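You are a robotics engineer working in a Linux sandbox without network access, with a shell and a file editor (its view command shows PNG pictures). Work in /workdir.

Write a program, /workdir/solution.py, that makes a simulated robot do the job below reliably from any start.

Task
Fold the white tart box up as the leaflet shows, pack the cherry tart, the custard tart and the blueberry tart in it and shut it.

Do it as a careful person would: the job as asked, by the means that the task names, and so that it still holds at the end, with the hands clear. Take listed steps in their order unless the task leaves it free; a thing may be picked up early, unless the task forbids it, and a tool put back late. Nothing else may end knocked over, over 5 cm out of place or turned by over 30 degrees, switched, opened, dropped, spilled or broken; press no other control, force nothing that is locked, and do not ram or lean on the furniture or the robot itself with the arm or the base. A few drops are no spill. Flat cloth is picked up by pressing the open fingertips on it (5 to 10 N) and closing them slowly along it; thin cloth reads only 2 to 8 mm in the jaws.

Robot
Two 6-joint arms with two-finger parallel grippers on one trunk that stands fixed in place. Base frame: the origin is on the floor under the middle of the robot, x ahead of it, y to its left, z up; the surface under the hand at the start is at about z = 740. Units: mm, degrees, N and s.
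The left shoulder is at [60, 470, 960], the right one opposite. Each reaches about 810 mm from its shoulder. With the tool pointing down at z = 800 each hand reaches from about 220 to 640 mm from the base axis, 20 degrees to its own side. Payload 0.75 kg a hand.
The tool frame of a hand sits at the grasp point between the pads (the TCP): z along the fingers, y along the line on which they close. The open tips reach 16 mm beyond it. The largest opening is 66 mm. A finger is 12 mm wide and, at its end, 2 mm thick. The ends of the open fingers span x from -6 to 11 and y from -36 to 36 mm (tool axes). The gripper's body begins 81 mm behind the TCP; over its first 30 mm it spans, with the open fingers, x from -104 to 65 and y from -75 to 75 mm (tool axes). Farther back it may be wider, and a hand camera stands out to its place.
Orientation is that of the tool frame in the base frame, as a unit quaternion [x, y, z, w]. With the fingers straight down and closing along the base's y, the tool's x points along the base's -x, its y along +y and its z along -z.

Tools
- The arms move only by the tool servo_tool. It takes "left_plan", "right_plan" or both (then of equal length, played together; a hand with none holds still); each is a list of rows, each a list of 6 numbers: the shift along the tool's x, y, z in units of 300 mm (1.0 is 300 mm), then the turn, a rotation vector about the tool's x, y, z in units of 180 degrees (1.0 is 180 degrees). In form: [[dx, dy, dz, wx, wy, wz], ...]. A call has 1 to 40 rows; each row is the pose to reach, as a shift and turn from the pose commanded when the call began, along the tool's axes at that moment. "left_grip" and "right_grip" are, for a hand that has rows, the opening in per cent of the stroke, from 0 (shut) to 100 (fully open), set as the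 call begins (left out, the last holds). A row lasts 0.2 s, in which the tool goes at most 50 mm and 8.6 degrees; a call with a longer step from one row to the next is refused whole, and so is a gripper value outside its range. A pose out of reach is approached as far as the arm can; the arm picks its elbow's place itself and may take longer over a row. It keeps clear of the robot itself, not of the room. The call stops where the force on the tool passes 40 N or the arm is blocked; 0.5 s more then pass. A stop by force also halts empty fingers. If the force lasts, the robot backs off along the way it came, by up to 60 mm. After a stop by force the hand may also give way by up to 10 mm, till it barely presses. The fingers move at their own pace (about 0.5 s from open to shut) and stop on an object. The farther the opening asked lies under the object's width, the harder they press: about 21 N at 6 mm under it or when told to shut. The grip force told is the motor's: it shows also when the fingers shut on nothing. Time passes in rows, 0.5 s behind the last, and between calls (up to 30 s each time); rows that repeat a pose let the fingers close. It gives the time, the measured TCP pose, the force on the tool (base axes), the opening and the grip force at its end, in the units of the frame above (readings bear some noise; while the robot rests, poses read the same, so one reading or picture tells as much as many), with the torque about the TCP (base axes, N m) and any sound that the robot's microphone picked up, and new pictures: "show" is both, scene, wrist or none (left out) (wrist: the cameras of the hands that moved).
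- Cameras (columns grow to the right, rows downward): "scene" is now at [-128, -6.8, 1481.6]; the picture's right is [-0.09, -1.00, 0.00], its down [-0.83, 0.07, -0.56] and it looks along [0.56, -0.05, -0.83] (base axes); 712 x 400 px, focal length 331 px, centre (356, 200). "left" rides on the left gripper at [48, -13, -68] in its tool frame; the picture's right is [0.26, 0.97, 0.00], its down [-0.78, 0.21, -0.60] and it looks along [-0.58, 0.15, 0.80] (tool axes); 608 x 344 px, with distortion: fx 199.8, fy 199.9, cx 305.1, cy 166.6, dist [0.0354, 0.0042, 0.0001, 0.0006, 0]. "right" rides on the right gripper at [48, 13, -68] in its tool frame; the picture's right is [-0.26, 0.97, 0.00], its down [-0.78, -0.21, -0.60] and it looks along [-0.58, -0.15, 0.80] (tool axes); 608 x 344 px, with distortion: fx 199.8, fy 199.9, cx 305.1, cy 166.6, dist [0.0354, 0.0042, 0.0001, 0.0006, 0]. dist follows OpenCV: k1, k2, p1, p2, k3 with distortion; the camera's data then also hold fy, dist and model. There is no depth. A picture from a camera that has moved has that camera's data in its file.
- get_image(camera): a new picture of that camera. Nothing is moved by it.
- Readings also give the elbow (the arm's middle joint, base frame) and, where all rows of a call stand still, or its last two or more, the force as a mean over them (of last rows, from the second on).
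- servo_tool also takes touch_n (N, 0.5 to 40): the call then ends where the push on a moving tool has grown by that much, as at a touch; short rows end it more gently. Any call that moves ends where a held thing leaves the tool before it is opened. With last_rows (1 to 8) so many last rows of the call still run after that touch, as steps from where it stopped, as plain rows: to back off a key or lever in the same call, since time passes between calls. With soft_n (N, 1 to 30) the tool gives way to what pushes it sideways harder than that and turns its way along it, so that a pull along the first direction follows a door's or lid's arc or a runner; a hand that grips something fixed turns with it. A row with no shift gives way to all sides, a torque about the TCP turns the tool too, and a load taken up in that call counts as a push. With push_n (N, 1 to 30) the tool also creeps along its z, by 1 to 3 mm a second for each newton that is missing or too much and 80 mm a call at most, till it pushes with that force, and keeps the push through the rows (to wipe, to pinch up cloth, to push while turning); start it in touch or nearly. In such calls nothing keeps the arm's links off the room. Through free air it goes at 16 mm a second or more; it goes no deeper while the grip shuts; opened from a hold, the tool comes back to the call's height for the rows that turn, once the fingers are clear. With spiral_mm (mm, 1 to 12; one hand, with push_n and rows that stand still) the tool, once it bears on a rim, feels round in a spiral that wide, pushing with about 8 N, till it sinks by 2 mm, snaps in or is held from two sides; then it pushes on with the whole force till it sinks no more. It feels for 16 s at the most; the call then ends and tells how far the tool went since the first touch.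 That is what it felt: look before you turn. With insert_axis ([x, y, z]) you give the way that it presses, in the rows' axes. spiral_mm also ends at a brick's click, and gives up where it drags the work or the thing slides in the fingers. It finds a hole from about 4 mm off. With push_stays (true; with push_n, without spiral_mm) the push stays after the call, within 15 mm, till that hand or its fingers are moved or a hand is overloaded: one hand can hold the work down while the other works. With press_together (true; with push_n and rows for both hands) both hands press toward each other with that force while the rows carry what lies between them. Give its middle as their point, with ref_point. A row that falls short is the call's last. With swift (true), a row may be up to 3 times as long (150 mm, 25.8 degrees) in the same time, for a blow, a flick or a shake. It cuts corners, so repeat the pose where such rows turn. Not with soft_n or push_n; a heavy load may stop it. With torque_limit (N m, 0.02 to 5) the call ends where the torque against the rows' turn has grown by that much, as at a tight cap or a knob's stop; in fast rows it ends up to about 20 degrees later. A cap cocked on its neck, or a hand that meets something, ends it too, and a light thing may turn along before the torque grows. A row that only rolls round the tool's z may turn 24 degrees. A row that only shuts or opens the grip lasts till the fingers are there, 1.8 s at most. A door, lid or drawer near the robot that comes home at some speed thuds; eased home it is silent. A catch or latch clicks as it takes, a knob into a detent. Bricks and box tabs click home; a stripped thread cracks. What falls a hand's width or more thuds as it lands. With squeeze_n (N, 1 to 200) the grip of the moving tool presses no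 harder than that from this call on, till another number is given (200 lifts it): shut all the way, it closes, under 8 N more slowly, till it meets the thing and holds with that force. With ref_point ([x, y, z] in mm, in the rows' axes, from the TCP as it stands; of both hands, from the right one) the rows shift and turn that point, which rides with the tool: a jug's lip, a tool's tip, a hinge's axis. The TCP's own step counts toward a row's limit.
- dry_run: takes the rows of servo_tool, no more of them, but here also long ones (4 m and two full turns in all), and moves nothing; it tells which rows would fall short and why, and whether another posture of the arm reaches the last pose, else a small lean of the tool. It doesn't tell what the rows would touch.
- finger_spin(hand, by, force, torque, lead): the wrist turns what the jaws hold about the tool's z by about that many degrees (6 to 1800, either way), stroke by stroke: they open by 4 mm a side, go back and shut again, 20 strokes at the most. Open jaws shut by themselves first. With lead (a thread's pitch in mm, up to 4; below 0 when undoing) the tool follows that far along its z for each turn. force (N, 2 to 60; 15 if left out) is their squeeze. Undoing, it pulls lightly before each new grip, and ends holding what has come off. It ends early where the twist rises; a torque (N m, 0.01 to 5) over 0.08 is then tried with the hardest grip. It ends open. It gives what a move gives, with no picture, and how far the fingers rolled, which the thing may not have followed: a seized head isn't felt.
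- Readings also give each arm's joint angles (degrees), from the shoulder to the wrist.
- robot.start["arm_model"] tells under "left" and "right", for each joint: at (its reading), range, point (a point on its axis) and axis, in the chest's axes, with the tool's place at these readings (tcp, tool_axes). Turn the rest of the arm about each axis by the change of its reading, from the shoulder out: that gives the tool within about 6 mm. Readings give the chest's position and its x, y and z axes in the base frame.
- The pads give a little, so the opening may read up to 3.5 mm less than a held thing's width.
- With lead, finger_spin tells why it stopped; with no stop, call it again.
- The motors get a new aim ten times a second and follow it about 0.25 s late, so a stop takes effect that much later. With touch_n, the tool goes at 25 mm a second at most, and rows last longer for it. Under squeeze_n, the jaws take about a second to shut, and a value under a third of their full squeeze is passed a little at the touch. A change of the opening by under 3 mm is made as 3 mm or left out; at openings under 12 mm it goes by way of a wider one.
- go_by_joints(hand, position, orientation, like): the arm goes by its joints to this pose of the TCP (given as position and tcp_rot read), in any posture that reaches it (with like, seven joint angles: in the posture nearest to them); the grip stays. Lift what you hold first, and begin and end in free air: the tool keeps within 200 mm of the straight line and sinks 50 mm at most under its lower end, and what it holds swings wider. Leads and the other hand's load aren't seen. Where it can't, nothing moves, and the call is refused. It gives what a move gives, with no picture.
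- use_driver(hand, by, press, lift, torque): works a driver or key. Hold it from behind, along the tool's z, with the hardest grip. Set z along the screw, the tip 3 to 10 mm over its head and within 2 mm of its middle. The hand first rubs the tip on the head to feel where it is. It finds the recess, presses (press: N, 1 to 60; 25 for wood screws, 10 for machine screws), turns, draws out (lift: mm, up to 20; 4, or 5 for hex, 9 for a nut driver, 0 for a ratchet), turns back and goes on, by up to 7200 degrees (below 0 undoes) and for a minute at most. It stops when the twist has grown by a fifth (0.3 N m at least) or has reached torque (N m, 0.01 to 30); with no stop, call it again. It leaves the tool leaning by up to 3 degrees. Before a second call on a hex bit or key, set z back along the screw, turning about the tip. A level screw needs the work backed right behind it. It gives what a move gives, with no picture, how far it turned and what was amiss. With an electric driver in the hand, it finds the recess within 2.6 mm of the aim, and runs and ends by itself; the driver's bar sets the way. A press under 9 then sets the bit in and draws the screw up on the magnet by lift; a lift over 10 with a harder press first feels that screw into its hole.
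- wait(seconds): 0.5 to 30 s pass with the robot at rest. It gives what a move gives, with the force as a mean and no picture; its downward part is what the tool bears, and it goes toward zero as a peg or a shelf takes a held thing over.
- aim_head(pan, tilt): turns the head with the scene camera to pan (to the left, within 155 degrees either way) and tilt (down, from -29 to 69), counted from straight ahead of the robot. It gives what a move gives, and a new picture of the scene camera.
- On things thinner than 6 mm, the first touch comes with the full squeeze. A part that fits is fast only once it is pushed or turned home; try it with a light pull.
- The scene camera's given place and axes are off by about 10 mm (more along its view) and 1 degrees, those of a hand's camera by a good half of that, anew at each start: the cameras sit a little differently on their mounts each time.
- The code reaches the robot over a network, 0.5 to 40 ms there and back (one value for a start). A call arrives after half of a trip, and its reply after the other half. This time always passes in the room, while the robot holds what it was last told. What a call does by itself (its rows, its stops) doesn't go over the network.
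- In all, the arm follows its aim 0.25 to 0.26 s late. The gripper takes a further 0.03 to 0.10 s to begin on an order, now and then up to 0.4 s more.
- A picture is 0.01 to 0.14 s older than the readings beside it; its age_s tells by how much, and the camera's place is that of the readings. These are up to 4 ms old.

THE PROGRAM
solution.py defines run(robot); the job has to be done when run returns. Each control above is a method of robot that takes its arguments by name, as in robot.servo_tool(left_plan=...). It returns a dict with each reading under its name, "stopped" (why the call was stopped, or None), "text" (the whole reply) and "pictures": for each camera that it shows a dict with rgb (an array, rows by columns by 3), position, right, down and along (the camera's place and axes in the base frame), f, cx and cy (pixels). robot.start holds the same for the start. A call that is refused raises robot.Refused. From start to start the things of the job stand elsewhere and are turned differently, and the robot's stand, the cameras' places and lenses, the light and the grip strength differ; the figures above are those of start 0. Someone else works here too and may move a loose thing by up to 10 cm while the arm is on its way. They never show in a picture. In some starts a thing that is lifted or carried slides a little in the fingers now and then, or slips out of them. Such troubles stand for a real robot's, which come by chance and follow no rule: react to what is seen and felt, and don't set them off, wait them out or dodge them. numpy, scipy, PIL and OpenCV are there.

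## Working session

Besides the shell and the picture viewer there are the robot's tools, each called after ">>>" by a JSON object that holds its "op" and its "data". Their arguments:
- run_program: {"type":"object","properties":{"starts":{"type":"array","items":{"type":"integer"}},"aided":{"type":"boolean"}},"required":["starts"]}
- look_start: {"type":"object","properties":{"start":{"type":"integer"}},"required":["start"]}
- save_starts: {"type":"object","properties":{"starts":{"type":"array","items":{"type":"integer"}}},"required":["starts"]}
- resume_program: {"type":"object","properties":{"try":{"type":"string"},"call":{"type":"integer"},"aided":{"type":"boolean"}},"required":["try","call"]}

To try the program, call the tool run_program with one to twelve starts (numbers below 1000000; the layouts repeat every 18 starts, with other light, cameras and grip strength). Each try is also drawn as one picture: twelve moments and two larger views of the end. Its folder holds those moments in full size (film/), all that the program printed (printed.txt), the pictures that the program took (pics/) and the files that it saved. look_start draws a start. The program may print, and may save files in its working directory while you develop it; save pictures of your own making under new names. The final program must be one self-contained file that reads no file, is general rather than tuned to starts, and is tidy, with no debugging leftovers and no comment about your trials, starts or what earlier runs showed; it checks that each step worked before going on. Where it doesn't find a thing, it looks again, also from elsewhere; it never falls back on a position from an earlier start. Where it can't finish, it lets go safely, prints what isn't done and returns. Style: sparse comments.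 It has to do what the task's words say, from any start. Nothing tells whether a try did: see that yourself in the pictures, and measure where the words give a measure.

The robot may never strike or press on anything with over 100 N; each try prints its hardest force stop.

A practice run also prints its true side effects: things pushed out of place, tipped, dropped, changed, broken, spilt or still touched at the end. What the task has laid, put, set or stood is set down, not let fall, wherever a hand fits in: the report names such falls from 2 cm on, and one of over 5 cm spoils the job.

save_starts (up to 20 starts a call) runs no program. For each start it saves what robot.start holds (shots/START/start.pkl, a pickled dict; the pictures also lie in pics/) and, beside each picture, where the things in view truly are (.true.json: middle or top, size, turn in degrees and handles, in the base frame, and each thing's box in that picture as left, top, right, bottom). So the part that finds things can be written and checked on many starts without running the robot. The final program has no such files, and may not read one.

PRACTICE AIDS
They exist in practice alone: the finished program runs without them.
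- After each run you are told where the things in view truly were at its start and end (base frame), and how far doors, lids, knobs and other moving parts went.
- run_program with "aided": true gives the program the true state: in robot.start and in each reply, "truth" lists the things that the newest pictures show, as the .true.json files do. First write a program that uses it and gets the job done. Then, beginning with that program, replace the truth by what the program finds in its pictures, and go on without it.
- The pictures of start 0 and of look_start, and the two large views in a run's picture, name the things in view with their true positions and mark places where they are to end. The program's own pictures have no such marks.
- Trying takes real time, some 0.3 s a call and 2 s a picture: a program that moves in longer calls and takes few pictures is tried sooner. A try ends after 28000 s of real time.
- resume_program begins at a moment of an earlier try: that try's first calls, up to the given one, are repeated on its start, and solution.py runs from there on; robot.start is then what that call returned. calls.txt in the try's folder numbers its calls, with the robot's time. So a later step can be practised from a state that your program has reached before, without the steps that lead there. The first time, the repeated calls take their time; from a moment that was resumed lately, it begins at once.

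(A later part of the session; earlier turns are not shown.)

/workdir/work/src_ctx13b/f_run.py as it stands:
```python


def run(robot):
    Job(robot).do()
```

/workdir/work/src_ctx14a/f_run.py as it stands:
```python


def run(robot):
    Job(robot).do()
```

```bash
cd /workdir && cat src/a_base.py
```

```text
from contextlib import suppress
from functools import partial
from itertools import islice, product

import cv2
import numpy as np
from scipy.ndimage import map_coordinates
from scipy.optimize import least_squares
from scipy.spatial.transform import Rotation

rad, deg, norm = np.radians, np.degrees, np.linalg.norm
TABLE = 740.
SIGN = {'left': -1, 'right': 1}
OTHER = {'left': 'right', 'right': 'left'}
TIP = np.array([2.5, 0, 15.5])


class Failed(Exception):
    pass


class Stopped(Failed):
    pass


class NoRoom(Failed):
    pass


# ---------------------------------------------------------------- poses

def unit(v):
    return np.asarray(v, float) / norm(v)


def cos(a):
    return np.cos(rad(a))


def sin(a):
    return np.sin(rad(a))


def rx(a):
    return np.array([[1, 0, 0], [0, cos(a), -sin(a)], [0, sin(a), cos(a)]])


def ry(a):
    return np.array([[cos(a), 0, sin(a)], [0, 1, 0], [-sin(a), 0, cos(a)]])


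def rz(a):
    return np.array([[cos(a), -sin(a), 0], [sin(a), cos(a), 0], [0, 0, 1]])


def rotv(v):
    return cv2.Rodrigues(rad(np.asarray(v, float)))[0]


def logr(R):
    return deg(Rotation.from_matrix(R).as_rotvec())


def pose(R=np.eye(3), p=(0, 0, 0)):
    T = np.eye(4)
    T[:3, :3], T[:3, 3] = R, p
    return T


def shift(*d):
    return pose(p=d)


def inv(T):
    return pose(T[:3, :3].T, -T[:3, :3].T @ T[:3, 3])


def tf(T, P):
    return np.asarray(P, float) @ T[:3, :3].T + T[:3, 3]


def place(R, p, at=TIP):
    """The pose with orientation R whose point `at` lies at p."""
    return pose(R, np.asarray(p, float) - R @ np.asarray(at, float))


def blend(A, B, t, at=TIP):
    R = A[:3, :3] @ rotv(logr(A[:3, :3].T @ B[:3, :3]) * t)
    return place(R, tf(A, at) * (1 - t) + tf(B, at) * t, at)


def apart(A, B, at=TIP):
    return norm(tf(A, at) - tf(B, at)), norm(logr(A[:3, :3].T @ B[:3, :3]))


def flat_pose(x, y, yaw):
    return pose(rz(yaw), [x, y, TABLE])


def bearing(v):
    return deg(np.arctan2(v[1], v[0]))


def yaw_of(T):
    return bearing(T[:, 0])


def tilt_of(axis):
    return deg(np.arccos(np.clip(axis[2], -1, 1)))


def wrap(a):
    return (a + 180) % 360 - 180


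DOWN = ry(180)


# ---------------------------------------------------------------- arms

Q_MIN = np.array([-175, -104, 2, -175, -105, -175])
Q_MAX = np.array([175, 70, 178, 175, 126, 175])
STIFFNESS = np.array([.75, 3.5, 3.6, .8, 1.9, .2])  # N m per degree


def shoulder(hand):
    return np.array([60, -470. * SIGN[hand], 960])


def chain(hand, q):
    """Tool pose, and a point and the axis of each joint."""
    s, p0 = SIGN[hand], shoulder(hand)
    R1 = rz(s * q[0])
    R2 = R1 @ ry(q[1])
    R3 = R2 @ ry(q[2])
    R4 = R3 @ rz(s * q[3])
    R5 = R4 @ ry(q[4])
    R6 = R5 @ rz(s * q[5])
    p1 = p0 + R2 @ [59.55, 0, 300]
    p2 = p1 + R3[:, 2] * 300
    axes = np.array([[0, 0, s], R1[:, 1], R2[:, 1], s * R3[:, 2], R4[:, 1], s * R5[:, 2]])
    return pose(R6, p2 + R6[:, 2] * 199.8), np.array([p0, p0, p1, p2, p2, p2]), axes


def fk(hand, q):
    return chain(hand, q)[0]


def ik(hand, T):
    s = SIGN[hand]
    w = T[:3, 3] - T[:3, 2] * 199.8 - shoulder(hand)
    upper, kink = np.hypot(59.55, 300), np.arctan2(59.55, 300)
    c = (w @ w - upper ** 2 - 300 ** 2) / (600 * upper)
    if abs(c) > 1:
        return None
    bend = np.arccos(c)
    rise = np.arctan2(np.hypot(w[0], w[1]), w[2]) - np.arctan2(300 * np.sin(bend), upper + 300 * c)
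    q1, q2, q3 = deg([np.arctan2(w[1], w[0]), rise - kink, bend + kink])
    M = (rz(q1) @ ry(q2 + q3)).T @ T[:3, :3]
    q4, q5, q6 = deg([np.arctan2(M[1, 2], M[0, 2]), np.arccos(np.clip(M[2, 2], -1, 1)),
                      np.arctan2(M[2, 1], -M[2, 0])])
    return np.array([s * q1, q2, q3, s * q4, q5, s * q6])


def refine(hand, q, goal):
    """The joint angles near q that give a pose."""
    for _ in range(2):
        T, P, A = chain(hand, q)
        J = np.r_[np.cross(A, T[:3, 3] - P).T, A.T * 100]
        miss = np.r_[goal[:3, 3] - T[:3, 3], 100 * rad(logr(goal[:3, :3] @ T[:3, :3].T))]
        q = q + deg(np.linalg.solve(J.T @ J + np.eye(6) * 100, J.T @ miss))
    return q


def joint_margin(hand, T):
    q = ik(hand, T)
    return -99 if q is None else min((q - Q_MIN).min(), (Q_MAX - q).min())


def gravity_torque(hand, q):
    T, P, A = chain(hand, q)
    masses = ((P[0] + P[2]) / 2, .8, 1), ((P[2] + P[3]) / 2, .8, 2), (tf(T, [-8, 0, -130]), .9, 5)
    return sum(m * (np.arange(6) <= last) * (A * np.cross(p - P, [0, 0, -.00981])).sum(1)
               for p, m, last in masses)


def read_pose(reply, hand):
    return pose(Rotation.from_quat(reply[hand + '_tcp_rot']).as_matrix(), reply[hand + '_position'])


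class Arm:
    """One arm: where it truly is, and what to command so that it gets to a goal."""

    def __init__(self, hand):
        self.hand = hand
        self.cal = np.zeros(18)  # joint offsets, sag per N m, camera mount
        # A joint trails its command by a constant, by its weight, and by friction.
        self.lag = np.c_[np.zeros(6), [0, .05, 0, 0, 0, 0], [.15, .5, .45, .15, .4, .25], [0, .04, .04, 0, 0, 0]]
        spread = ([.05, 0, .1, 0], [.2, .05, .2, .03], [.2, .08, .2, .05], [.1, .3, .1, 0], [.1, .3, .2, 0],
                  [.1, 0, .1, 0])
        self.lag_cov = np.array([np.diag(np.square(s)) for s in spread])
        self.sense = np.zeros(6)
        self.load, self.press, self.trim = np.zeros(6), 0, 0
        self.command = self.goal = None

    def read(self, reply):
        self.q = refine(self.hand, np.delete(reply[self.hand + '_joint angles'], 2), read_pose(reply, self.hand))
        if reply.get('stopped'):
            self.command = read_pose(reply, self.hand)
        self.width, self.grip_force = reply[self.hand + '_gripper_width'], reply[self.hand + '_finger_force']
        self.force = np.array(reply.get(self.hand + '_mean force', reply[self.hand + '_force']))

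    def error(self, q, cal=None):
        cal = self.cal if cal is None else cal
        return cal[:6] + cal[6:12] * gravity_torque(self.hand, q)

    @property
    def pose(self):
        return fk(self.hand, self.q + self.error(self.q))

    def solve(self, T):
        q = ik(self.hand, T)
        if q is None:
            raise Failed('a pose is out of reach')
        return q - self.error(q)

    def lag_terms(self, q):
        G = gravity_torque(self.hand, q)
        return np.c_[np.ones(6), G, -self.sense, -self.sense * abs(G)]

    def give(self, q, load):
        """How far the joints yield to a force (load[:3]) exerted at a tool point (load[3:])."""
        T, P, A = chain(self.hand, q)
        return np.cross(A, tf(T, load[3:]) - P) @ load[:3] / 1000 / STIFFNESS

    def downward(self, q, strain):
        """The downward force that a strain of the joints amounts to."""
        T, P, A = chain(self.hand, q)
        J = np.r_[np.cross(A, T[:3, 3] - P).T / 1000, A.T * .1]
        return -np.linalg.solve(J @ J.T + np.eye(6) * 1e-4, J @ (strain * STIFFNESS))[2]

    def commands(self, path, load, free):
        """Poses to command along a path, and the joints that end up sliding."""
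        pressing = load[:3].any()
        loaded = pressing or self.load[:3].any()
        last = self.q if free else self.solve(self.goal)
        run, out = np.zeros(6), []
        for i, T in enumerate(path):
            q = self.solve(T)
            step, last, t = q - last, q, (i + 1) / len(path)
            self.sense = np.clip(self.sense * (.5 if pressing else .8) + step / (.1 if loaded else .07), -1, 1)
            run = np.where(run * step > 0, run + step, step)
            lag = self.lag_terms(q) * self.lag
            give = self.give(q, self.load) * (1 - t) + self.give(q, load) * t
            if pressing:
                # What is added against friction must neither lift the hand off nor trip the force stop.
                press, added = self.downward(q, give), -self.downward(q, lag[:, 2:].sum(1))
                excess = added - np.clip(added, -.15 * press, max(0, min(.25 * press, 27 - press)))
                give += self.give(q, np.r_[0, 0, excess, load[3:]])
            out.append(fk(self.hand, q - lag.sum(1) + give))
        self.goal, self.load = path[-1], load
        lesson = abs(run) > .6, self.lag_terms(q), q - lag.sum(1)
        if not pressing:
            # Left on, what is added against friction would make the joints creep past the goal.
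            out += [out[-1], fk(self.hand, q - lag[:, :2].sum(1))]
            self.sense = np.zeros(6)
        return out, lesson

    def learn(self, sliding, terms, commanded):
        seen = self.q - commanded
        for j in np.flatnonzero(sliding):
            P, h = self.lag_cov[j], terms[j]
            gain = P @ h / (h @ P @ h + .01)
            self.lag[j] += gain * np.clip(seen[j] - h @ self.lag[j], -.6, .6)
            P += np.diag([.0005, 0, .0005, 0]) - np.outer(gain, h @ P)


def divide(start, path, step, turn, at=TIP, least=1):
    out = []
    for T in path:
        far, angle = apart(start, T, at)
        n = int(max(least, np.ceil(far / step - 1e-6), np.ceil(angle / turn - 1e-6)))
        out += [blend(start, T, (i + 1) / n, at) for i in range(n)]
        start = T
    return out


class Mover:
    def __init__(self, robot):
        self.robot = robot
        self.arm = {hand: Arm(hand) for hand in SIGN}
        self.clicks = 0
        self.take(robot.start)

    def take(self, reply):
        self.clicks += str(reply.get('heard')).count('click')
        for arm in self.arm.values():
            arm.read(reply)
        return reply

    def anchor(self):
        """Make the commanded poses known by commanding the present ones; a stop leaves them some mm off."""
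        for hand, arm in self.arm.items():
            T = arm.command = fk(hand, arm.q)
            with suppress(self.robot.Refused):
                self.take(self.robot.go_by_joints(hand=hand, position=T[:3, 3].tolist(),
                                                  orientation=Rotation.from_matrix(T[:3, :3]).as_quat().tolist(),
                                                  like=np.insert(arm.q, 2, 0).tolist()))

    def press_again(self, hand):
        """A stop ends the push of both hands."""
        if self.arm[hand].press:
            self.go(hand, self.arm[hand].goal)

    def wait(self, seconds):
        if self.take(self.robot.wait(seconds=seconds))['stopped']:
            self.anchor()
            for hand in SIGN:
                self.press_again(hand)

    def go(self, hand, *path, step=25, turn=6, rows=1, hold=0, free=True, grip=None, press=None, at=TIP,
           push=(0, 0), carrying=False, **options):
        """Lead the hand through true poses; press is a downward force at the tool point `at`."""
        arm = self.arm[hand]
        if press and arm.press:
            felt = norm(arm.force)
            arm.trim = .8 * arm.trim + np.clip(felt, .85 * arm.press, 30) - felt
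            arm.trim = np.clip(arm.trim, -.6 * press, .3 * press)
        elif press is not None:
            arm.trim = 0
        if press is not None:
            arm.press = press
        load = arm.load if press is None else np.r_[push, -press - arm.trim, at]
        free = free and not load[:3].any() and not arm.load[:3].any()
        if press:
            rows = max(rows, int(abs(arm.solve(path[-1]) - arm.solve(arm.goal)).max() / 5 / len(path)))
        commands, lesson = arm.commands(divide(arm.goal, path, step, turn, least=rows), load, free)
        plan = divide(arm.command, commands, 48, 8.3, at=(0, 0, 0)) + commands[-1:] * hold
        if grip is not None:
            options[hand + '_grip'] = float(np.clip(grip / .66, 0, 100))
        while plan:
            part, plan = plan[:40], plan[40:]
            steps = [inv(arm.command) @ T for T in part]
            options[hand + '_plan'] = [(D[:3, 3] / 300).tolist() + (logr(D[:3, :3]) / 180).tolist() for D in steps]
            reply, arm.command = self.robot.servo_tool(**options), part[-1]
            self.take(reply)
            if reply['stopped'] or 'out of reach' in reply['text']:
                self.anchor()
                if carrying or 'left the tool' not in (reply['stopped'] or ''):
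                    arm.goal, arm.load, arm.press = arm.pose, np.zeros(6), 0
                    self.press_again(OTHER[hand])
                    raise Stopped('the %s hand was stopped (%s)' % (hand, reply['stopped'] or 'out of reach'))
                self.press_again(OTHER[hand])
                nearest = np.argmin([sum(apart(arm.command, T)) for T in part])
                plan = divide(arm.command, part[nearest:] + plan, 48, 8.3, at=(0, 0, 0))
        if free and norm(arm.force) < 4:
            arm.learn(*lesson)

    def miss(self, hand, at=TIP):
        arm = self.arm[hand]
        return tf(arm.pose, at) - tf(arm.goal, at)

    def settle(self, hand, tolerance=.8):
        for _ in range(3):
            if norm(self.miss(hand)) > tolerance:
                self.go(hand, self.arm[hand].goal)

    def insist(self, hand, at=TIP, limit=12, tolerance=1.):
        """Push on until a tool point is where it should be, against what resists it."""
        arm = self.arm[hand]
        goal, extra = arm.goal, np.zeros(3)
        for _ in range(4):
            miss = tf(goal, at) - tf(arm.pose, at)
            if norm(miss) < tolerance or norm(extra) > limit - .1:
                break
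            extra += miss
            extra *= min(1, limit / norm(extra))
            self.go(hand, shift(*extra) @ goal, free=False, rows=2)

    def rise(self, hand, height, **options):
        """Go up, and toward the shoulder as far as the arm's reach asks for."""
        T = self.arm[hand].goal
        inward, up = unit(shoulder(hand)[:2] - T[:2, 3]), max(0, TABLE + height - tf(T, TIP)[2])
        for back in (0, 5, 10, 20, 35):
            above = shift(*inward * back, up) @ T
            if joint_margin(hand, above) > 0 and ik(hand, above)[2] > 22:
                break
        self.go(hand, above, **options)


# ---------------------------------------------------------------- clearance

def hand_blocks(hand, width):
    """The gripper as blocks (low corner, high corner) in the tool frame."""
    w, y = width / 2, 13 * SIGN[hand]
    blocks = [[(-37, -75, -108), (17, 75, -78)], [(-40, -35, -215), (30, 35, -108)],
              [(17, y - 22, -110), (65, y + 22, -66)], [(-118, -25, -145), (-37, 25, -95)]]
    for back, front, half, thick in ((0, 15.5, 7, 5), (-16, 0, 13, 11), (-36, -16, 20, 18), (-78, -36, 28, 26)):
        blocks += [[(-half, w, back), (half, w + thick, front)], [(-half, -w - thick, back), (half, -w, front)]]
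    return np.array(blocks, float)


GRID = np.stack(np.meshgrid(*[[0, .5, 1]] * 3), -1).reshape(-1, 1, 3)
DECK = np.array([[(-400, -605, 0), (185, 605, 833)]], float)


def block_points(blocks):
    return (blocks[:, 0] + GRID * (blocks[:, 1] - blocks[:, 0])).reshape(-1, 3)


def block_gap(blocks, points):
    outside = np.maximum(blocks[:, None, 0] - points, points - blocks[:, None, 1])
    return (norm(np.maximum(outside, 0), axis=-1) + np.minimum(outside.max(-1), 0)).min()


def forearm(hand, T):
    _, P, _ = chain(hand, ik(hand, T))
    return np.linspace(P[2], P[3], 8)
```

```bash
cd /workdir && cat src/e_job.py src/f_run.py | head -c 29000
```

```text
# ---------------------------------------------------------------- moving the tarts and the box

PAD = TIP - [0, 0, 8]
JAWS = np.array([[(-13, -OPEN / 2, -78), (13, OPEN / 2, TIP[2])]])
TURNS = np.array(sorted(range(-90, 91, 15), key=abs))
SPOTS = [[-38, -26, 0], [32, -26, 0], [0, 28, 0]] + [[x, y, 0] for x in (-44, 0, 40) for y in (-38, 0, 38)]
BENCH, FRONT_BENCH = (435, -15, -82), (395, -30, -80)
EAR_IN = 74
SIDES_UP = {'far side': 90, 'far front ear': -36, 'far back ear': -36, 'near side': 90}
LATER = [Box(flat_pose(*BENCH), SIDES_UP), Box(flat_pose(*FRONT_BENCH), {**SIDES_UP, 'near front ear': 90})]
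PLACES = [(x, y, yaw) for x in range(395, 456, 20) for y in (-45, -30, -15, 0, 20, 40, 60, 80)
          for yaw in (-88, -82, -76, -70)]
RUN_UP = np.array([[200, -25, 0], [345, -25, 0], [345, 25, 0], [200, 25, 0]])  # where the right hand comes in low


def stretch(P):
    return np.min([norm(P - shoulder(hand)[:2], axis=-1) for hand in SIGN], 0)


def shared(spot):
    return all(norm(spot - shoulder(hand)[:2]) < 650 for hand in SIGN)


class Carrier(Looker):
    def __init__(self, robot):
        super().__init__(robot)
        self.stuck = set()  # tarts that no hand can set aside for now

    def see_to(self, what, done, action, guesses=(), tries=5):
        """Repeat an action until a look shows that it has worked. By what it has felt, the action may give
        narrower guesses for that look."""
        for attempt in range(tries):
            if done():
                return
            try:
                felt = action(attempt)
            except Failed as trouble:
                print('%s: %s' % (what, trouble))
                self.clear_hands()
                felt = None
            self.look(*felt or guesses)
        if not done():
            raise Failed('could not ' + what)

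    def grasp_room(self, hand, kind, T):
        if block_gap(JAWS, tf(inv(T), self.things([kind]))) < 0:
            return -999
        return self.ease(hand, [shift(0, 0, 68) @ T, T], OPEN - 3, [kind])

    def grasps(self, hand, kind, centre, height, axis=UP):
        """Poses with the pads across a tart's rim, at each slant and spin of the hand, and the room that each has."""
        if abs(axis[2]) > .9:
            turns = [bearing(shoulder(hand)[:2] - centre) + TURNS]
        else:
            turns = [[bearing(axis)], [bearing(-axis)]]
        return [best([flat_pose(*centre + 5 * axis[:2], turn) @ place(ry(slant) @ DOWN @ rz(spin), height * UP, PAD)
                      for turn in some], partial(self.grasp_room, hand, kind))
                for some in turns for slant in (8, 16, 24, 33, 42) for spin in (180, 0)]

    def pad_height(self, centre, tilt):
        inside = abs(tf(inv(self.box.base), [*centre, TABLE])[:2]).max() < 80
        return np.interp(tilt, [11, 34, 66, 97, 180], [13, 21, 22, 26, 9]) + CARD * inside

    def ways(self, kind, start, axis=UP):
        """A function that gives, for a goal, the hand and its two poses to take a tart there, and their room.
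        A tart that has fallen over is set down so that it tips back."""
        picks = {hand: self.grasps(hand, kind, start, self.pad_height(start, tilt_of(axis)), axis) for hand in SIGN}
        limit = np.interp(tilt_of(axis), [0, 66, 180], [11, 34, 97])

        def way(goal):
            found, level = [(None, -999)], self.pad_height(goal, 0)
            for hand in [hand for hand in picks if max(room for _, room in picks[hand]) > TIGHT]:
                for (pick, first), (put, second) in product(picks[hand], self.grasps(hand, kind, goal, level)):
                    tilt = tilt_of(put[:3, :3] @ pick[:3, :3].T @ axis)
                    awkward = tilt_of(-pick[:3, 2]) + tilt_of(-put[:3, 2]) + 4 * max(0, tilt + 11 - limit)
                    if tilt < limit:
                        put = shift(0, 0, self.pad_height(goal, tilt) - level) @ put
                        found.append(((hand, pick, put), min(0, first, second) - awkward / 12))
            return max(found, key=lambda way: way[1])
        return way

    def way_in(self, kind):
        """How a hand slides a far tart toward itself, with the pads as little short of its middle as can be."""
        def way(hand, turn, slant):
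            frame = flat_pose(*centre, bearing(shoulder(hand)[:2] - centre) + turn)
            return hand, *[frame @ place(ry(a) @ DOWN @ rz(180), [x, 0, 15], PAD)
                           for a, x in ((slant, short), (42, short + 45))]

        centre = self.tarts[kind]
        for short in (0, 5, 10, 15, 20):
            found = best([way(*how) for how in product(SIGN, TURNS, (42, 50))],
                         lambda way: min(self.grasp_room(way[0], kind, T) for T in way[1:]))
            if found[1] > TIGHT + 5:
                break
        return found

    def come_down(self, kind, hand, pick):
        """Bring a hand down over a tart; gives the pose to take it in, or None if it is not in its place."""
        def seen_elsewhere():
            start, axis = self.tarts[kind], self.axes[kind]
            self.check_tart(hand, kind)
            return norm(self.tarts[kind] - start) > 14 or self.axes[kind] @ axis < .95

        offset = shift(*-self.tarts[kind], 0) @ pick
        self.retreat(OTHER[hand])
        self.hover(hand, pick, 75, grip=OPEN, squeeze_n=200)
        if seen_elsewhere():
            return None
        pick = shift(*self.tarts[kind], 0) @ offset
        self.go(hand, shift(0, 0, 26 + 20 * self.fallen(kind)) @ pick)
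        self.settle(hand)
        return None if seen_elsewhere() or kind in self.unsure else pick

    def move_tart(self, kind, choose):
        """Carry a tart by the way that `choose` picks; one that is too far out for that is slid nearer first."""
        for _ in range(5):
            found = choose(self.ways(kind, self.tarts[kind], self.axes[kind]))
            far = found[1] < TIGHT and stretch(self.tarts[kind]) > 680 and not self.fallen(kind)
            hand, pick, put = need(self.way_in(kind) if far else found)
            pick = self.come_down(kind, hand, pick)
            if pick is None:
                if kind in self.unsure or self.packed(kind):
                    break
            elif far:
                self.pinch(kind, hand, pick)
                self.go(hand, put, step=6, free=False)
                self.set_down(hand, put, 0)
                self.find_tarts()
            else:
                self.carry(kind, hand, pick, put)
                return self.check_tart(hand, kind)
        raise Failed('the %s tart is not where it seemed to be' % kind)

    def holds(self, hand):
        return 35 < self.arm[hand].width < 57

    def pinch(self, kind, hand, pick):
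        """Take a tart softly by its sides."""
        self.go(hand, pick, step=8)
        self.unsure.add(kind)
        self.go(hand, pick, grip=30, squeeze_n=3, hold=8)
        if not self.holds(hand):
            self.set_down(hand, pick, 0)
            raise Failed('the fingers have missed the %s tart' % kind)

    def carry(self, kind, hand, pick, put):
        arm, base = self.arm[hand], self.box.base
        self.pinch(kind, hand, pick)
        del self.tarts[kind]
        passing = np.linspace(tf(pick, PAD), tf(put, PAD), 40)
        height = 70 if norm(self.things(())[:, None, :2] - passing[:, :2], axis=2).min() < 45 else 30
        try:
            self.hover(hand, put, height, carrying=True)
            if height > 30:
                self.box_at(self.follow(base, [self.view('scene')], ())[1].base)
            if not self.holds(hand):
                raise Failed('the %s tart has slipped out of the fingers' % kind)
            if apart(base, self.box.base, (0, 0, 0))[0] > 8:
                raise NoRoom('the box has moved')
            self.set_down(hand, put)
        except Failed as trouble:
            if self.holds(hand) and 'left the tool' not in str(trouble):
                self.hover(hand, pick, height, carrying=True)
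                self.set_down(hand, pick)
            raise
        finally:
            self.tarts[kind] = tf(arm.goal, PAD)[:2]

    def set_down(self, hand, T, above=24):
        if above:
            self.go(hand, shift(0, 0, above) @ T, carrying=True)
            self.settle(hand)
            self.go(hand, T, step=8, carrying=True)
        self.go(hand, T, grip=OPEN - 3, squeeze_n=200, hold=2)
        self.rise(hand, 90)

    def clearance(self, boxes, passing=()):
        """How far each cell of the table is from the ground that some boxes and the work on them take up."""
        ground = [outline for box in [*boxes, *passing] for outline in box.corners()]
        ground += [tf(box.base, RUN_UP) for box in boxes if box.angle['near front ear'] > EAR_IN > box.angle['front']]
        return self.room.grid.distance(self.room.grid.paint(ground))

    def stuck_gap(self, *ground):
        return min([self.room.grid.read(self.clearance(*ground), self.tarts[kind])[0] - 37 for kind in self.stuck],
                   default=99)

    def free_spots(self, kind, clearance):
        """Places on the table for a tart, the nearest first."""
        grid, start = self.room.grid, self.tarts[kind]
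        free = ((clearance > 48) & (self.room.edge > 38) & (self.room.obstacle > 65) & (stretch(grid.points) < 655)
                & (grid.points[..., 0] > 285) & (grid.points[..., 1] < 330))
        for other in set(self.tarts) - {kind}:
            free &= norm(grid.points - self.tarts[other], axis=2) > 63
        spots = grid.points[free]
        while len(spots):
            spot = spots[(norm(spots - start, axis=1) + 2 * np.maximum(stretch(spots) - 600, 0)).argmin()]
            spots = spots[norm(spots - spot, axis=1) > 25]
            yield spot

    def set_aside(self, kind, *clearances):
        """Put a tart on free ground, or where the other hand can take it over."""
        def choose(way):
            rate = lambda spot: way(spot)[1] + 8
            found = best([spot for some in clearances for spot in islice(self.free_spots(kind, some), 12)], rate)
            if found[1] < TIGHT and not shared(self.tarts[kind]):
                found = best(islice(filter(shared, self.free_spots(kind, self.clearance([self.box]))), 12), rate)
            return found if found[1] < TIGHT else way(found[0])

        self.move_tart(kind, choose)

    def clear_way(self, route):
        """Set aside the tarts that lie in the way of the box, or that its walls would put out of reach."""
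        def in_the_way(kind):
            least, present = (self.room.grid.read(some, self.tarts[kind]) for some in (now, self.clearance([self.box])))
            near = least < (min(29, present - 4) if kind in self.stuck else 38)
            return (near or self.fallen(kind) and kind not in self.stuck) and not self.packed(kind)

        boxes = [Box(base, self.box.angle) for base in route]
        now = self.clearance(boxes[-1:], boxes)
        early = self.box.angle['far side'] > 70 > self.box.angle['near side']
        remote = {kind for kind, centre in self.tarts.items() if early and stretch(centre) > 662}
        for _ in range(9):
            blocking = list(filter(in_the_way, self.tarts))
            if not (blocking or remote):
                return
            kind = min(blocking or remote, key=lambda kind: self.tarts[kind][1])
            remote.discard(kind)
            self.clear_hands()
            try:
                self.set_aside(kind, self.clearance(boxes[-1:] + LATER, boxes), now)
            except Failed as trouble:
                print('set the %s tart aside: %s' % (kind, trouble))
                if blocking and isinstance(trouble, NoRoom):
                    self.stuck.add(kind)
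                    break
            self.find_tarts()
        raise Failed('the tarts are in the way')

    def pack(self, kind):
        """Put a tart in the box, or nearer to it if no hand gets it there in one go."""
        def choose(way):
            others = [centre for other, centre in self.tarts.items() if other != kind]
            goal = best(tf(self.box.base, SPOTS)[:, :2], lambda spot: norm(others - spot, axis=1).min() - 58)[0]
            found = way(goal)
            if found[1] < -20:
                spots = sorted(self.free_spots(kind, self.clearance([self.box])), key=lambda spot: norm(spot - goal))
                relay, room = best(spots[:25], lambda spot: min(way(spot)[1] + 12, self.ways(kind, spot)(goal)[1] + 18))
                return way(relay) if room > found[1] + 18 else found
            return found

        if self.fallen(kind):
            self.set_aside(kind, self.clearance([self.box]))
        else:
            self.move_tart(kind, choose)

    def pick_rooms(self, kind):
        centre, axis = self.tarts[kind], self.axes[kind]
        height = self.pad_height(centre, tilt_of(axis))
        yield max(room for hand in SIGN for _, room in self.grasps(hand, kind, centre, height, axis)) + 10

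    def pack_tarts(self):
        for _ in range(14):
            self.find_tarts()
            left = [kind for kind in TARTS if not self.packed(kind)]
            if not left:
                return
            cramped = False
            try:
                self.pack(left[0])
            except Failed as trouble:
                print('pack the %s tart: %s' % (left[0], trouble))
                cramped = isinstance(trouble, NoRoom)
            self.clear_hands()
            self.look()
            if cramped:
                self.bring(partial(self.pick_rooms, left[0]))
        raise Failed('could not pack the %s tart' % left[0])

    def drag(self, route):
        """Press on the flat box with the open fingertips and draw it along."""
        hand, arm = 'left', self.arm['left']
        spots = [place(rz(spin) @ DOWN, [x, y, CARD])
                 for y in (0, -50) for x in (-60, 0, 50) for spin in (0, 180, 90, 270)]
        spot = need(best(spots, lambda T: self.ease(hand, [base @ T for base in route[::4]], 50)))
        T = self.approach(hand, spot, grip=50)
        self.go(hand, shift(0, 0, 6) @ T)
        self.settle(hand)
        self.go(hand, T, press=8, rows=3)
        self.go(hand, route[-1] @ spot, step=10, turn=3)
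        self.insist(hand)
        arm.goal = arm.pose
        self.go(hand, shift(0, 0, 4) @ arm.goal, press=0)
        self.rise(hand, 90)

    def slide(self, route):
        """Take the box by its far side and slide it along."""
        hand = 'left'
        side = Box(np.eye(4), self.box.angle).frames()['far side']
        grasps = [place(ry(lean) @ DOWN @ rz(spin), tf(side, [x, 108.5, CARD / 2]))
                  for lean in (0, -10, 10, -20, -30) for x in (-30, -55, 0, 30) for spin in (0, 180)]
        grasp = need(best(grasps, lambda T: min(self.ease(hand, [base @ T for base in route[::4]], 40, CREASES),
                                                self.ease(hand, [route[0] @ T], 40, ['far side']))))
        T = self.approach(hand, grasp, 90, grip=40)
        self.go(hand, T)
        self.settle(hand, 1.5)
        self.go(hand, T, grip=0, squeeze_n=16, hold=4, free=False)
        try:
            self.go(hand, *[shift(0, 0, 1.5) @ base @ grasp for base in route[1:]], step=15, turn=4)
            self.settle(hand, 2)
        finally:
            self.box_at(min(route, key=lambda base: sum(apart(base @ grasp, self.arm[hand].pose))))
        self.go(hand, route[-1] @ grasp, grip=30, hold=2, free=False)
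        self.rise(hand, 90)

    def route(self, goal):
        """Poses of the box on its way to a goal, near the robot and clear of the leaflet."""
        def at(t, dip, power):
            x, y, _ = (start + (goal - start) * t)[:3, 3]
            return flat_pose(x - dip * sin(180 * t), y, yaw_of(start) + turn * t ** power)

        def room(route):
            rooms = [min(self.gap_at(base), self.room.support(base[:2, 3]) - 55, base[0, 3] - min(335, start[0, 3]))
                     for base in route[2:]]
            passing = self.stuck_gap([], [Box(base, self.box.angle) for base in route])
            return min(*rooms, 3 * (passing - min(0, self.stuck_gap([self.box]))) + 12)

        start = self.box.base
        turn = wrap(yaw_of(goal) - yaw_of(start))
        dips = [1.4 * abs(turn), .7 * abs(turn), 0, 40]
        return best([[at(t, dip, power) for t in np.linspace(0, 1, 17)] for dip in dips for power in (.6, 1, 2, 4)],
                    room)[0]

    def gap_at(self, base):
        return self.room.gap(Box(base, self.box.angle).rims()) - 18

    def room_at(self, base, rooms):
        """The least of the rooms that a step would have with the box elsewhere, and no tart or other hand about."""
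        box = self.box
        self.box, self.alone = Box(base, box.angle), True
        least = min(self.room.support(base[:2, 3]) - 50, self.stuck_gap([self.box]))
        for room in rooms():
            least = min(least, room)
            if least < -40:
                break
        self.box, self.alone = box, False
        return least

    def better_place(self, rooms, bench):
        """Where a step has more room than it has now, if it needs more."""
        start = self.box.base
        here = self.room_at(start, rooms)
        if here > -8:
            return None
        if self.box.angle['far side'] < 70:
            shifts = [(x, y) for x in range(-120, 121, 20) for y in range(-160, 161, 20)]
            places = [shift(*d, 0) @ start for d in sorted(shifts, key=norm)]
        else:
            places = [flat_pose(*p) for p in sorted(PLACES, key=lambda p: norm(np.subtract(p, bench) * [1, 1, 3]))]
        goal, there = best([base for base in places if self.gap_at(base) > 0],
                           lambda base: self.room_at(base, rooms) - 4)
        return goal if there > here + 2 else None

    def bring(self, rooms, bench=BENCH):
        """Get the box to where a step has room, and the tarts out of its way."""
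        self.stuck = set()
        for attempt in range(7):
            goal = self.better_place(rooms, bench) if attempt < 6 else None
            try:
                if goal is None:
                    self.clear_way([self.box.base])
                    if min(norm(self.box.base[:2, 3] - known[:2]) for known in self.calibration.places) > 160:
                        self.survey(6)
                    return
                self.find_tarts()
                route = self.route(goal)
                self.clear_way(route)
                self.drag(route) if self.box.angle['far side'] < 70 else self.slide(route)
            except Failed as trouble:
                print('make room: %s' % trouble)
                self.clear_hands()
            self.look()
        raise Failed('no room can be made for the next step')


# ---------------------------------------------------------------- folding

def fingertip(side, width=OPEN):
    return TIP + [0, side * width / 2, 0]


class Stance:
    """Poses of a hand that rolls about its inner fingertip, which stands just behind a crease."""

    def __init__(self, box, name, along, flip, lean, inset):
        self.box, self.name, self.flip = box, name, flip
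        self.foot = np.array([along, -inset, 0.])
        self.R = ry(lean) @ DOWN @ rz(90 - 90 * flip)
        self.floor = CARD

    def frame(self):
        return self.box.crease(self.name) @ shift(0, 0, -CARD / 2)

    def at(self, width):
        return fingertip(-self.flip, width)

    def pose(self, roll, width, height=CARD):
        return self.frame() @ place(rx(roll) @ self.R, self.foot + [0, 0, height + self.floor - CARD], self.at(width))

    def settle_on(self, T, width):
        """Take the place where the fingertip has come to stand; gives the hand's roll there."""
        p = tf(inv(self.frame()) @ T, self.at(width))
        self.foot[:2], self.floor = p[:2], p[2]
        return deg(np.arcsin(self.flip * T[2, 1]))


STANDS = {'far side': (-45, -65, -15, 15, 45, 65), 'near side': (45, 65, 25, 0, -25, -50), 'far wing': (0, 30),
          'near wing': (0, -30), 'flap': (0, 30, -30), 'inner': (0, -20, 20, -50, 50)}
FRONT = ('front', 'top', 'inner')
FRONT_STATES = [LOCKED] + [{'front': a, 'top': share * a, 'inner': b}
                           for a in range(0, 61, 6) for share in (0, .6, 1) for b in (18, 36, 54, 70)]


class Folder(Carrier):
    def __init__(self, robot):
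        super().__init__(robot)
        self.lifted, self.shallow = set(), set()

    def stance(self, hand, name, inset, rolls, spare=0):
        """How the hand best stands astride a crease, one fingertip `inset` behind it, and the room that it has."""
        def room(stance):
            outer = tf(stance.pose(0, OPEN), fingertip(stance.flip))
            poses = [stance.pose(0, OPEN, 90)] + [stance.pose(roll, width) for roll, width in rolls]
            return min(2 * (self.room.support(outer) - 16), self.ease(hand, poses, OPEN, (name, 'inner')) + spare)

        return best([Stance(self.box, name, along, flip, lean, inset)
                     for lean in (0, 6, -6, 12, -12) for along in STANDS[name] for flip in (1, -1)], room)

    def lifting_stance(self, hand, name, slips=0):
        """After slips the hand stands closer to the crease, or more upright at the cost of some room."""
        reach, angle = (51, 40) if name == 'inner' else (length_of(name), 53)
        inset = 3.5 if slips % 2 else min(11, 62 - reach)
        rolls = [(-4, OPEN), (angle / 2, 60), (angle, 60)]
        return self.stance(hand, name, inset, rolls, 12 * (slips % 4 > 1)), reach, angle

    def folding_stance(self, hand, name):
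        """The flap is folded to 120 degrees only, so that its spring holds the lid; all else to 154."""
        last, inset = (27, 12) if name == 'flap' else (48, (length_of(name) * sin(16) + CARD) / cos(48))
        if self.box.angle[name] >= 20:
            inset = min(inset, OPEN - 6 - length_of(name) * cos(self.box.angle[name]))
        return self.stance(hand, name, inset, [(0, OPEN), (last / 2, 30), (last, 12)]), inset, last

    def crease_rooms(self, name):
        if self.box.angle[name] < 20:
            yield self.lifting_stance('left', name)[0][1]
        yield self.folding_stance('left', name)[0][1] + 10

    def stand(self, hand, stance, roll, width, force):
        self.approach(hand, inv(self.box.base) @ stance.pose(roll, width), 90, grip=width)
        self.go(hand, stance.pose(roll, width, 30), stance.pose(roll, width, 8), step=10)
        self.settle(hand)
        self.go(hand, stance.pose(roll, width, 3.5), press=force, rows=4, at=stance.at(width * .6))

    def roll_to(self, hand, stance, roll, width, brace=0, press=20, **options):
        """Roll about the pressed inner fingertip; brace takes part of the jaws' pull off that fingertip."""
        self.go(hand, stance.pose(roll, width), press=press, at=stance.at(width),
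                push=-brace * stance.frame()[:2, 1], turn=4, rows=2, **options)

    def drop_edge(self, hand, stance):
        arm = self.arm[hand]
        roll = stance.settle_on(arm.pose, arm.width)
        widths = np.linspace(arm.width, OPEN, 2 + int((OPEN - arm.width) / 9))[1:]
        self.roll_to(hand, stance, roll, arm.width, press=12)
        for roll, width in [(roll, w) for w in widths] + [(3, OPEN)]:
            self.roll_to(hand, stance, roll, width, press=10, grip=width)
        self.go(hand, stance.pose(3, OPEN, 10), press=0, rows=2)
        self.go(hand, stance.pose(0, OPEN, 80))

    def lift_edge(self, hand, name, attempt):
        """Raise a panel off the table: one fingertip pins the card behind the crease, the other presses on the
        panel's edge from outside and lifts it as the hand rolls."""
        arm, flat = self.arm[hand], self.box.angle[name] < 4
        found, reach, angle = self.lifting_stance(hand, name, attempt * flat)
        stance = need(found)
        width = reach - stance.foot[1] + 4
        self.stand(hand, stance, -4, width, 14)
        level = stance.settle_on(arm.pose, arm.width)
        heights = lambda: tf(arm.pose, [fingertip(stance.flip, arm.width), stance.at(arm.width)])[:, 2]
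        ground, inner = heights()
        # Shift the load to the inner fingertip until the outer one barely touches the table.
        for level in level + np.arange(1, 8) * .45:
            self.roll_to(hand, stance, level, width)
            before, (outer, inner) = inner, heights()
            ground = min(ground, outer)
            if outer > ground + .3 and inner > before - .25:
                break
        stance.settle_on(arm.pose, arm.width)
        self.roll_to(hand, stance, level, width - 4, 2, grip=reach - 10, squeeze_n=11 if flat else 7.5, hold=2)
        for roll in (level + .8, angle * .35, angle * .7, angle):
            if arm.width > reach - 6:
                self.roll_to(hand, stance, roll, arm.width - (roll > 5) * 2, 4)
        if arm.width > reach - 6 and arm.grip_force > 2.5:
            self.lifted.add(name)
        self.wait(3)
        self.drop_edge(hand, stance)

    def fold_over(self, hand, name):
        """Fold a raised panel: one fingertip pins the card behind the crease, the other closes on the panel and
        stands it up, and the hand rolls over with it."""
        arm, edge = self.arm[hand], length_of(name) * cos(self.box.angle[name])
        found, inset, last = self.folding_stance(hand, name)
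        stance = need(found)
        self.stand(hand, stance, -1, OPEN, 16)
        stance.settle_on(arm.pose, arm.width)
        roll, stuck = -1.5, False
        for _ in range(14):
            if arm.width < inset * cos(roll) + 17:
                break
            if stuck and roll >= last:
                return self.drop_edge(hand, stance)
            roll, aim = min(roll + 17 * stuck, last), arm.width - 7
            self.roll_to(hand, stance, roll, aim + 3 * stuck, 2, grip=aim, squeeze_n=12)
            stuck = arm.width > aim + 3.5 and arm.grip_force > 7
        self.roll_to(hand, stance, last, arm.width)
        if arm.width > 24:
            self.roll_to(hand, stance, last, arm.width / 2 + 4, grip=arm.width / 2 + 4)
        if name == 'flap':
            self.roll_to(hand, stance, last, inset * cos(last), grip=inset * cos(last), hold=3)
        else:
            self.roll_to(hand, stance, last, 3 + inset / 5, grip=0, squeeze_n=200 if 'side' in name else 14, hold=3)
            self.wait(5)
        self.roll_to(hand, stance, last, arm.width, press=9)
        for roll, width in ((last, arm.width + 9), (last / 2, inset + 14), (0, inset + 22)):
            self.roll_to(hand, stance, roll, width, press=9, grip=width)
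        self.go(hand, stance.pose(0, width, 10), press=0, rows=2)
        self.go(hand, stance.pose(0, width + 16, 24), stance.pose(0, width + 16, 80), grip=width + 16)
        # From a low start the jaws can't reach far enough in to push a side's ears out of the way.
        self.shallow = {name} if 'side' in name and edge > 35 else set()

    def crease(self, name, enough):
        """Fold a flat panel so far that it stays up."""
        def action(attempt):
            self.bring(partial(self.crease_rooms, name))
            if self.box.angle[name] < 20:
                self.lift_edge('left', name, attempt)
            else:
                self.fold_over('left', name)

        ears = [ear for ear in CREASES if PANELS[ear][0] == name]
        states = [{**state, **dict.fromkeys(ears, bent)} for state in span(name, 0, 108)
                  for bent in ((0, -36) if ears and state[name] > 70 else (0,))]
        self.see_to('fold the ' + name, lambda: self.box.angle[name] > enough and name not in self.shallow, action,
                    [states] + [span(ear, -52, 0) for ear in ears], 10)

    def raise_inner(self):
        """Make the inner wall stand off the table, so that a finger gets under it. The pictures may show too
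        little of this, so it also counts that the jaws have held its edge on the way up."""
        def action(attempt):
            self.bring(lambda: [self.lifting_stance('right', 'inner')[0][1]])
            self.lift_edge('right', 'inner', attempt)

        raised = lambda: sum(self.box.angle[name] for name in FRONT)
        self.lifted.discard('inner')
        self.clear_hands()
        self.see_to('raise the inner wall', lambda: raised() > 10 or 'inner' in self.lifted, action,
                    [span('inner', 0, 40)], 8)
        self.clear_hands()

    def holding(self, hand, x, slant, z=CARD):
        return place(ry(SIGN[hand] * slant) @ DOWN @ rz(180 * (hand == 'left')), [x, 0, z + 2])

    def hold_rooms(self, hand, x, slant, z=CARD):
        T = self.box.base @ self.holding(hand, x, slant, z)
        yield 2 * (self.room.support(tf(T, TIP)) - 18)
        yield self.ease(hand, [shift(0, 0, 60) @ T, T], 0, CREASES)

    def hold(self, hand, x, slant, z=CARD, width=0):
        """Pin the box to the table with the fingertips, the hand leaning away along it."""
        if not self.arm[hand].press:
            self.retreat(OTHER[hand])
            T = self.approach(hand, self.holding(hand,
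```

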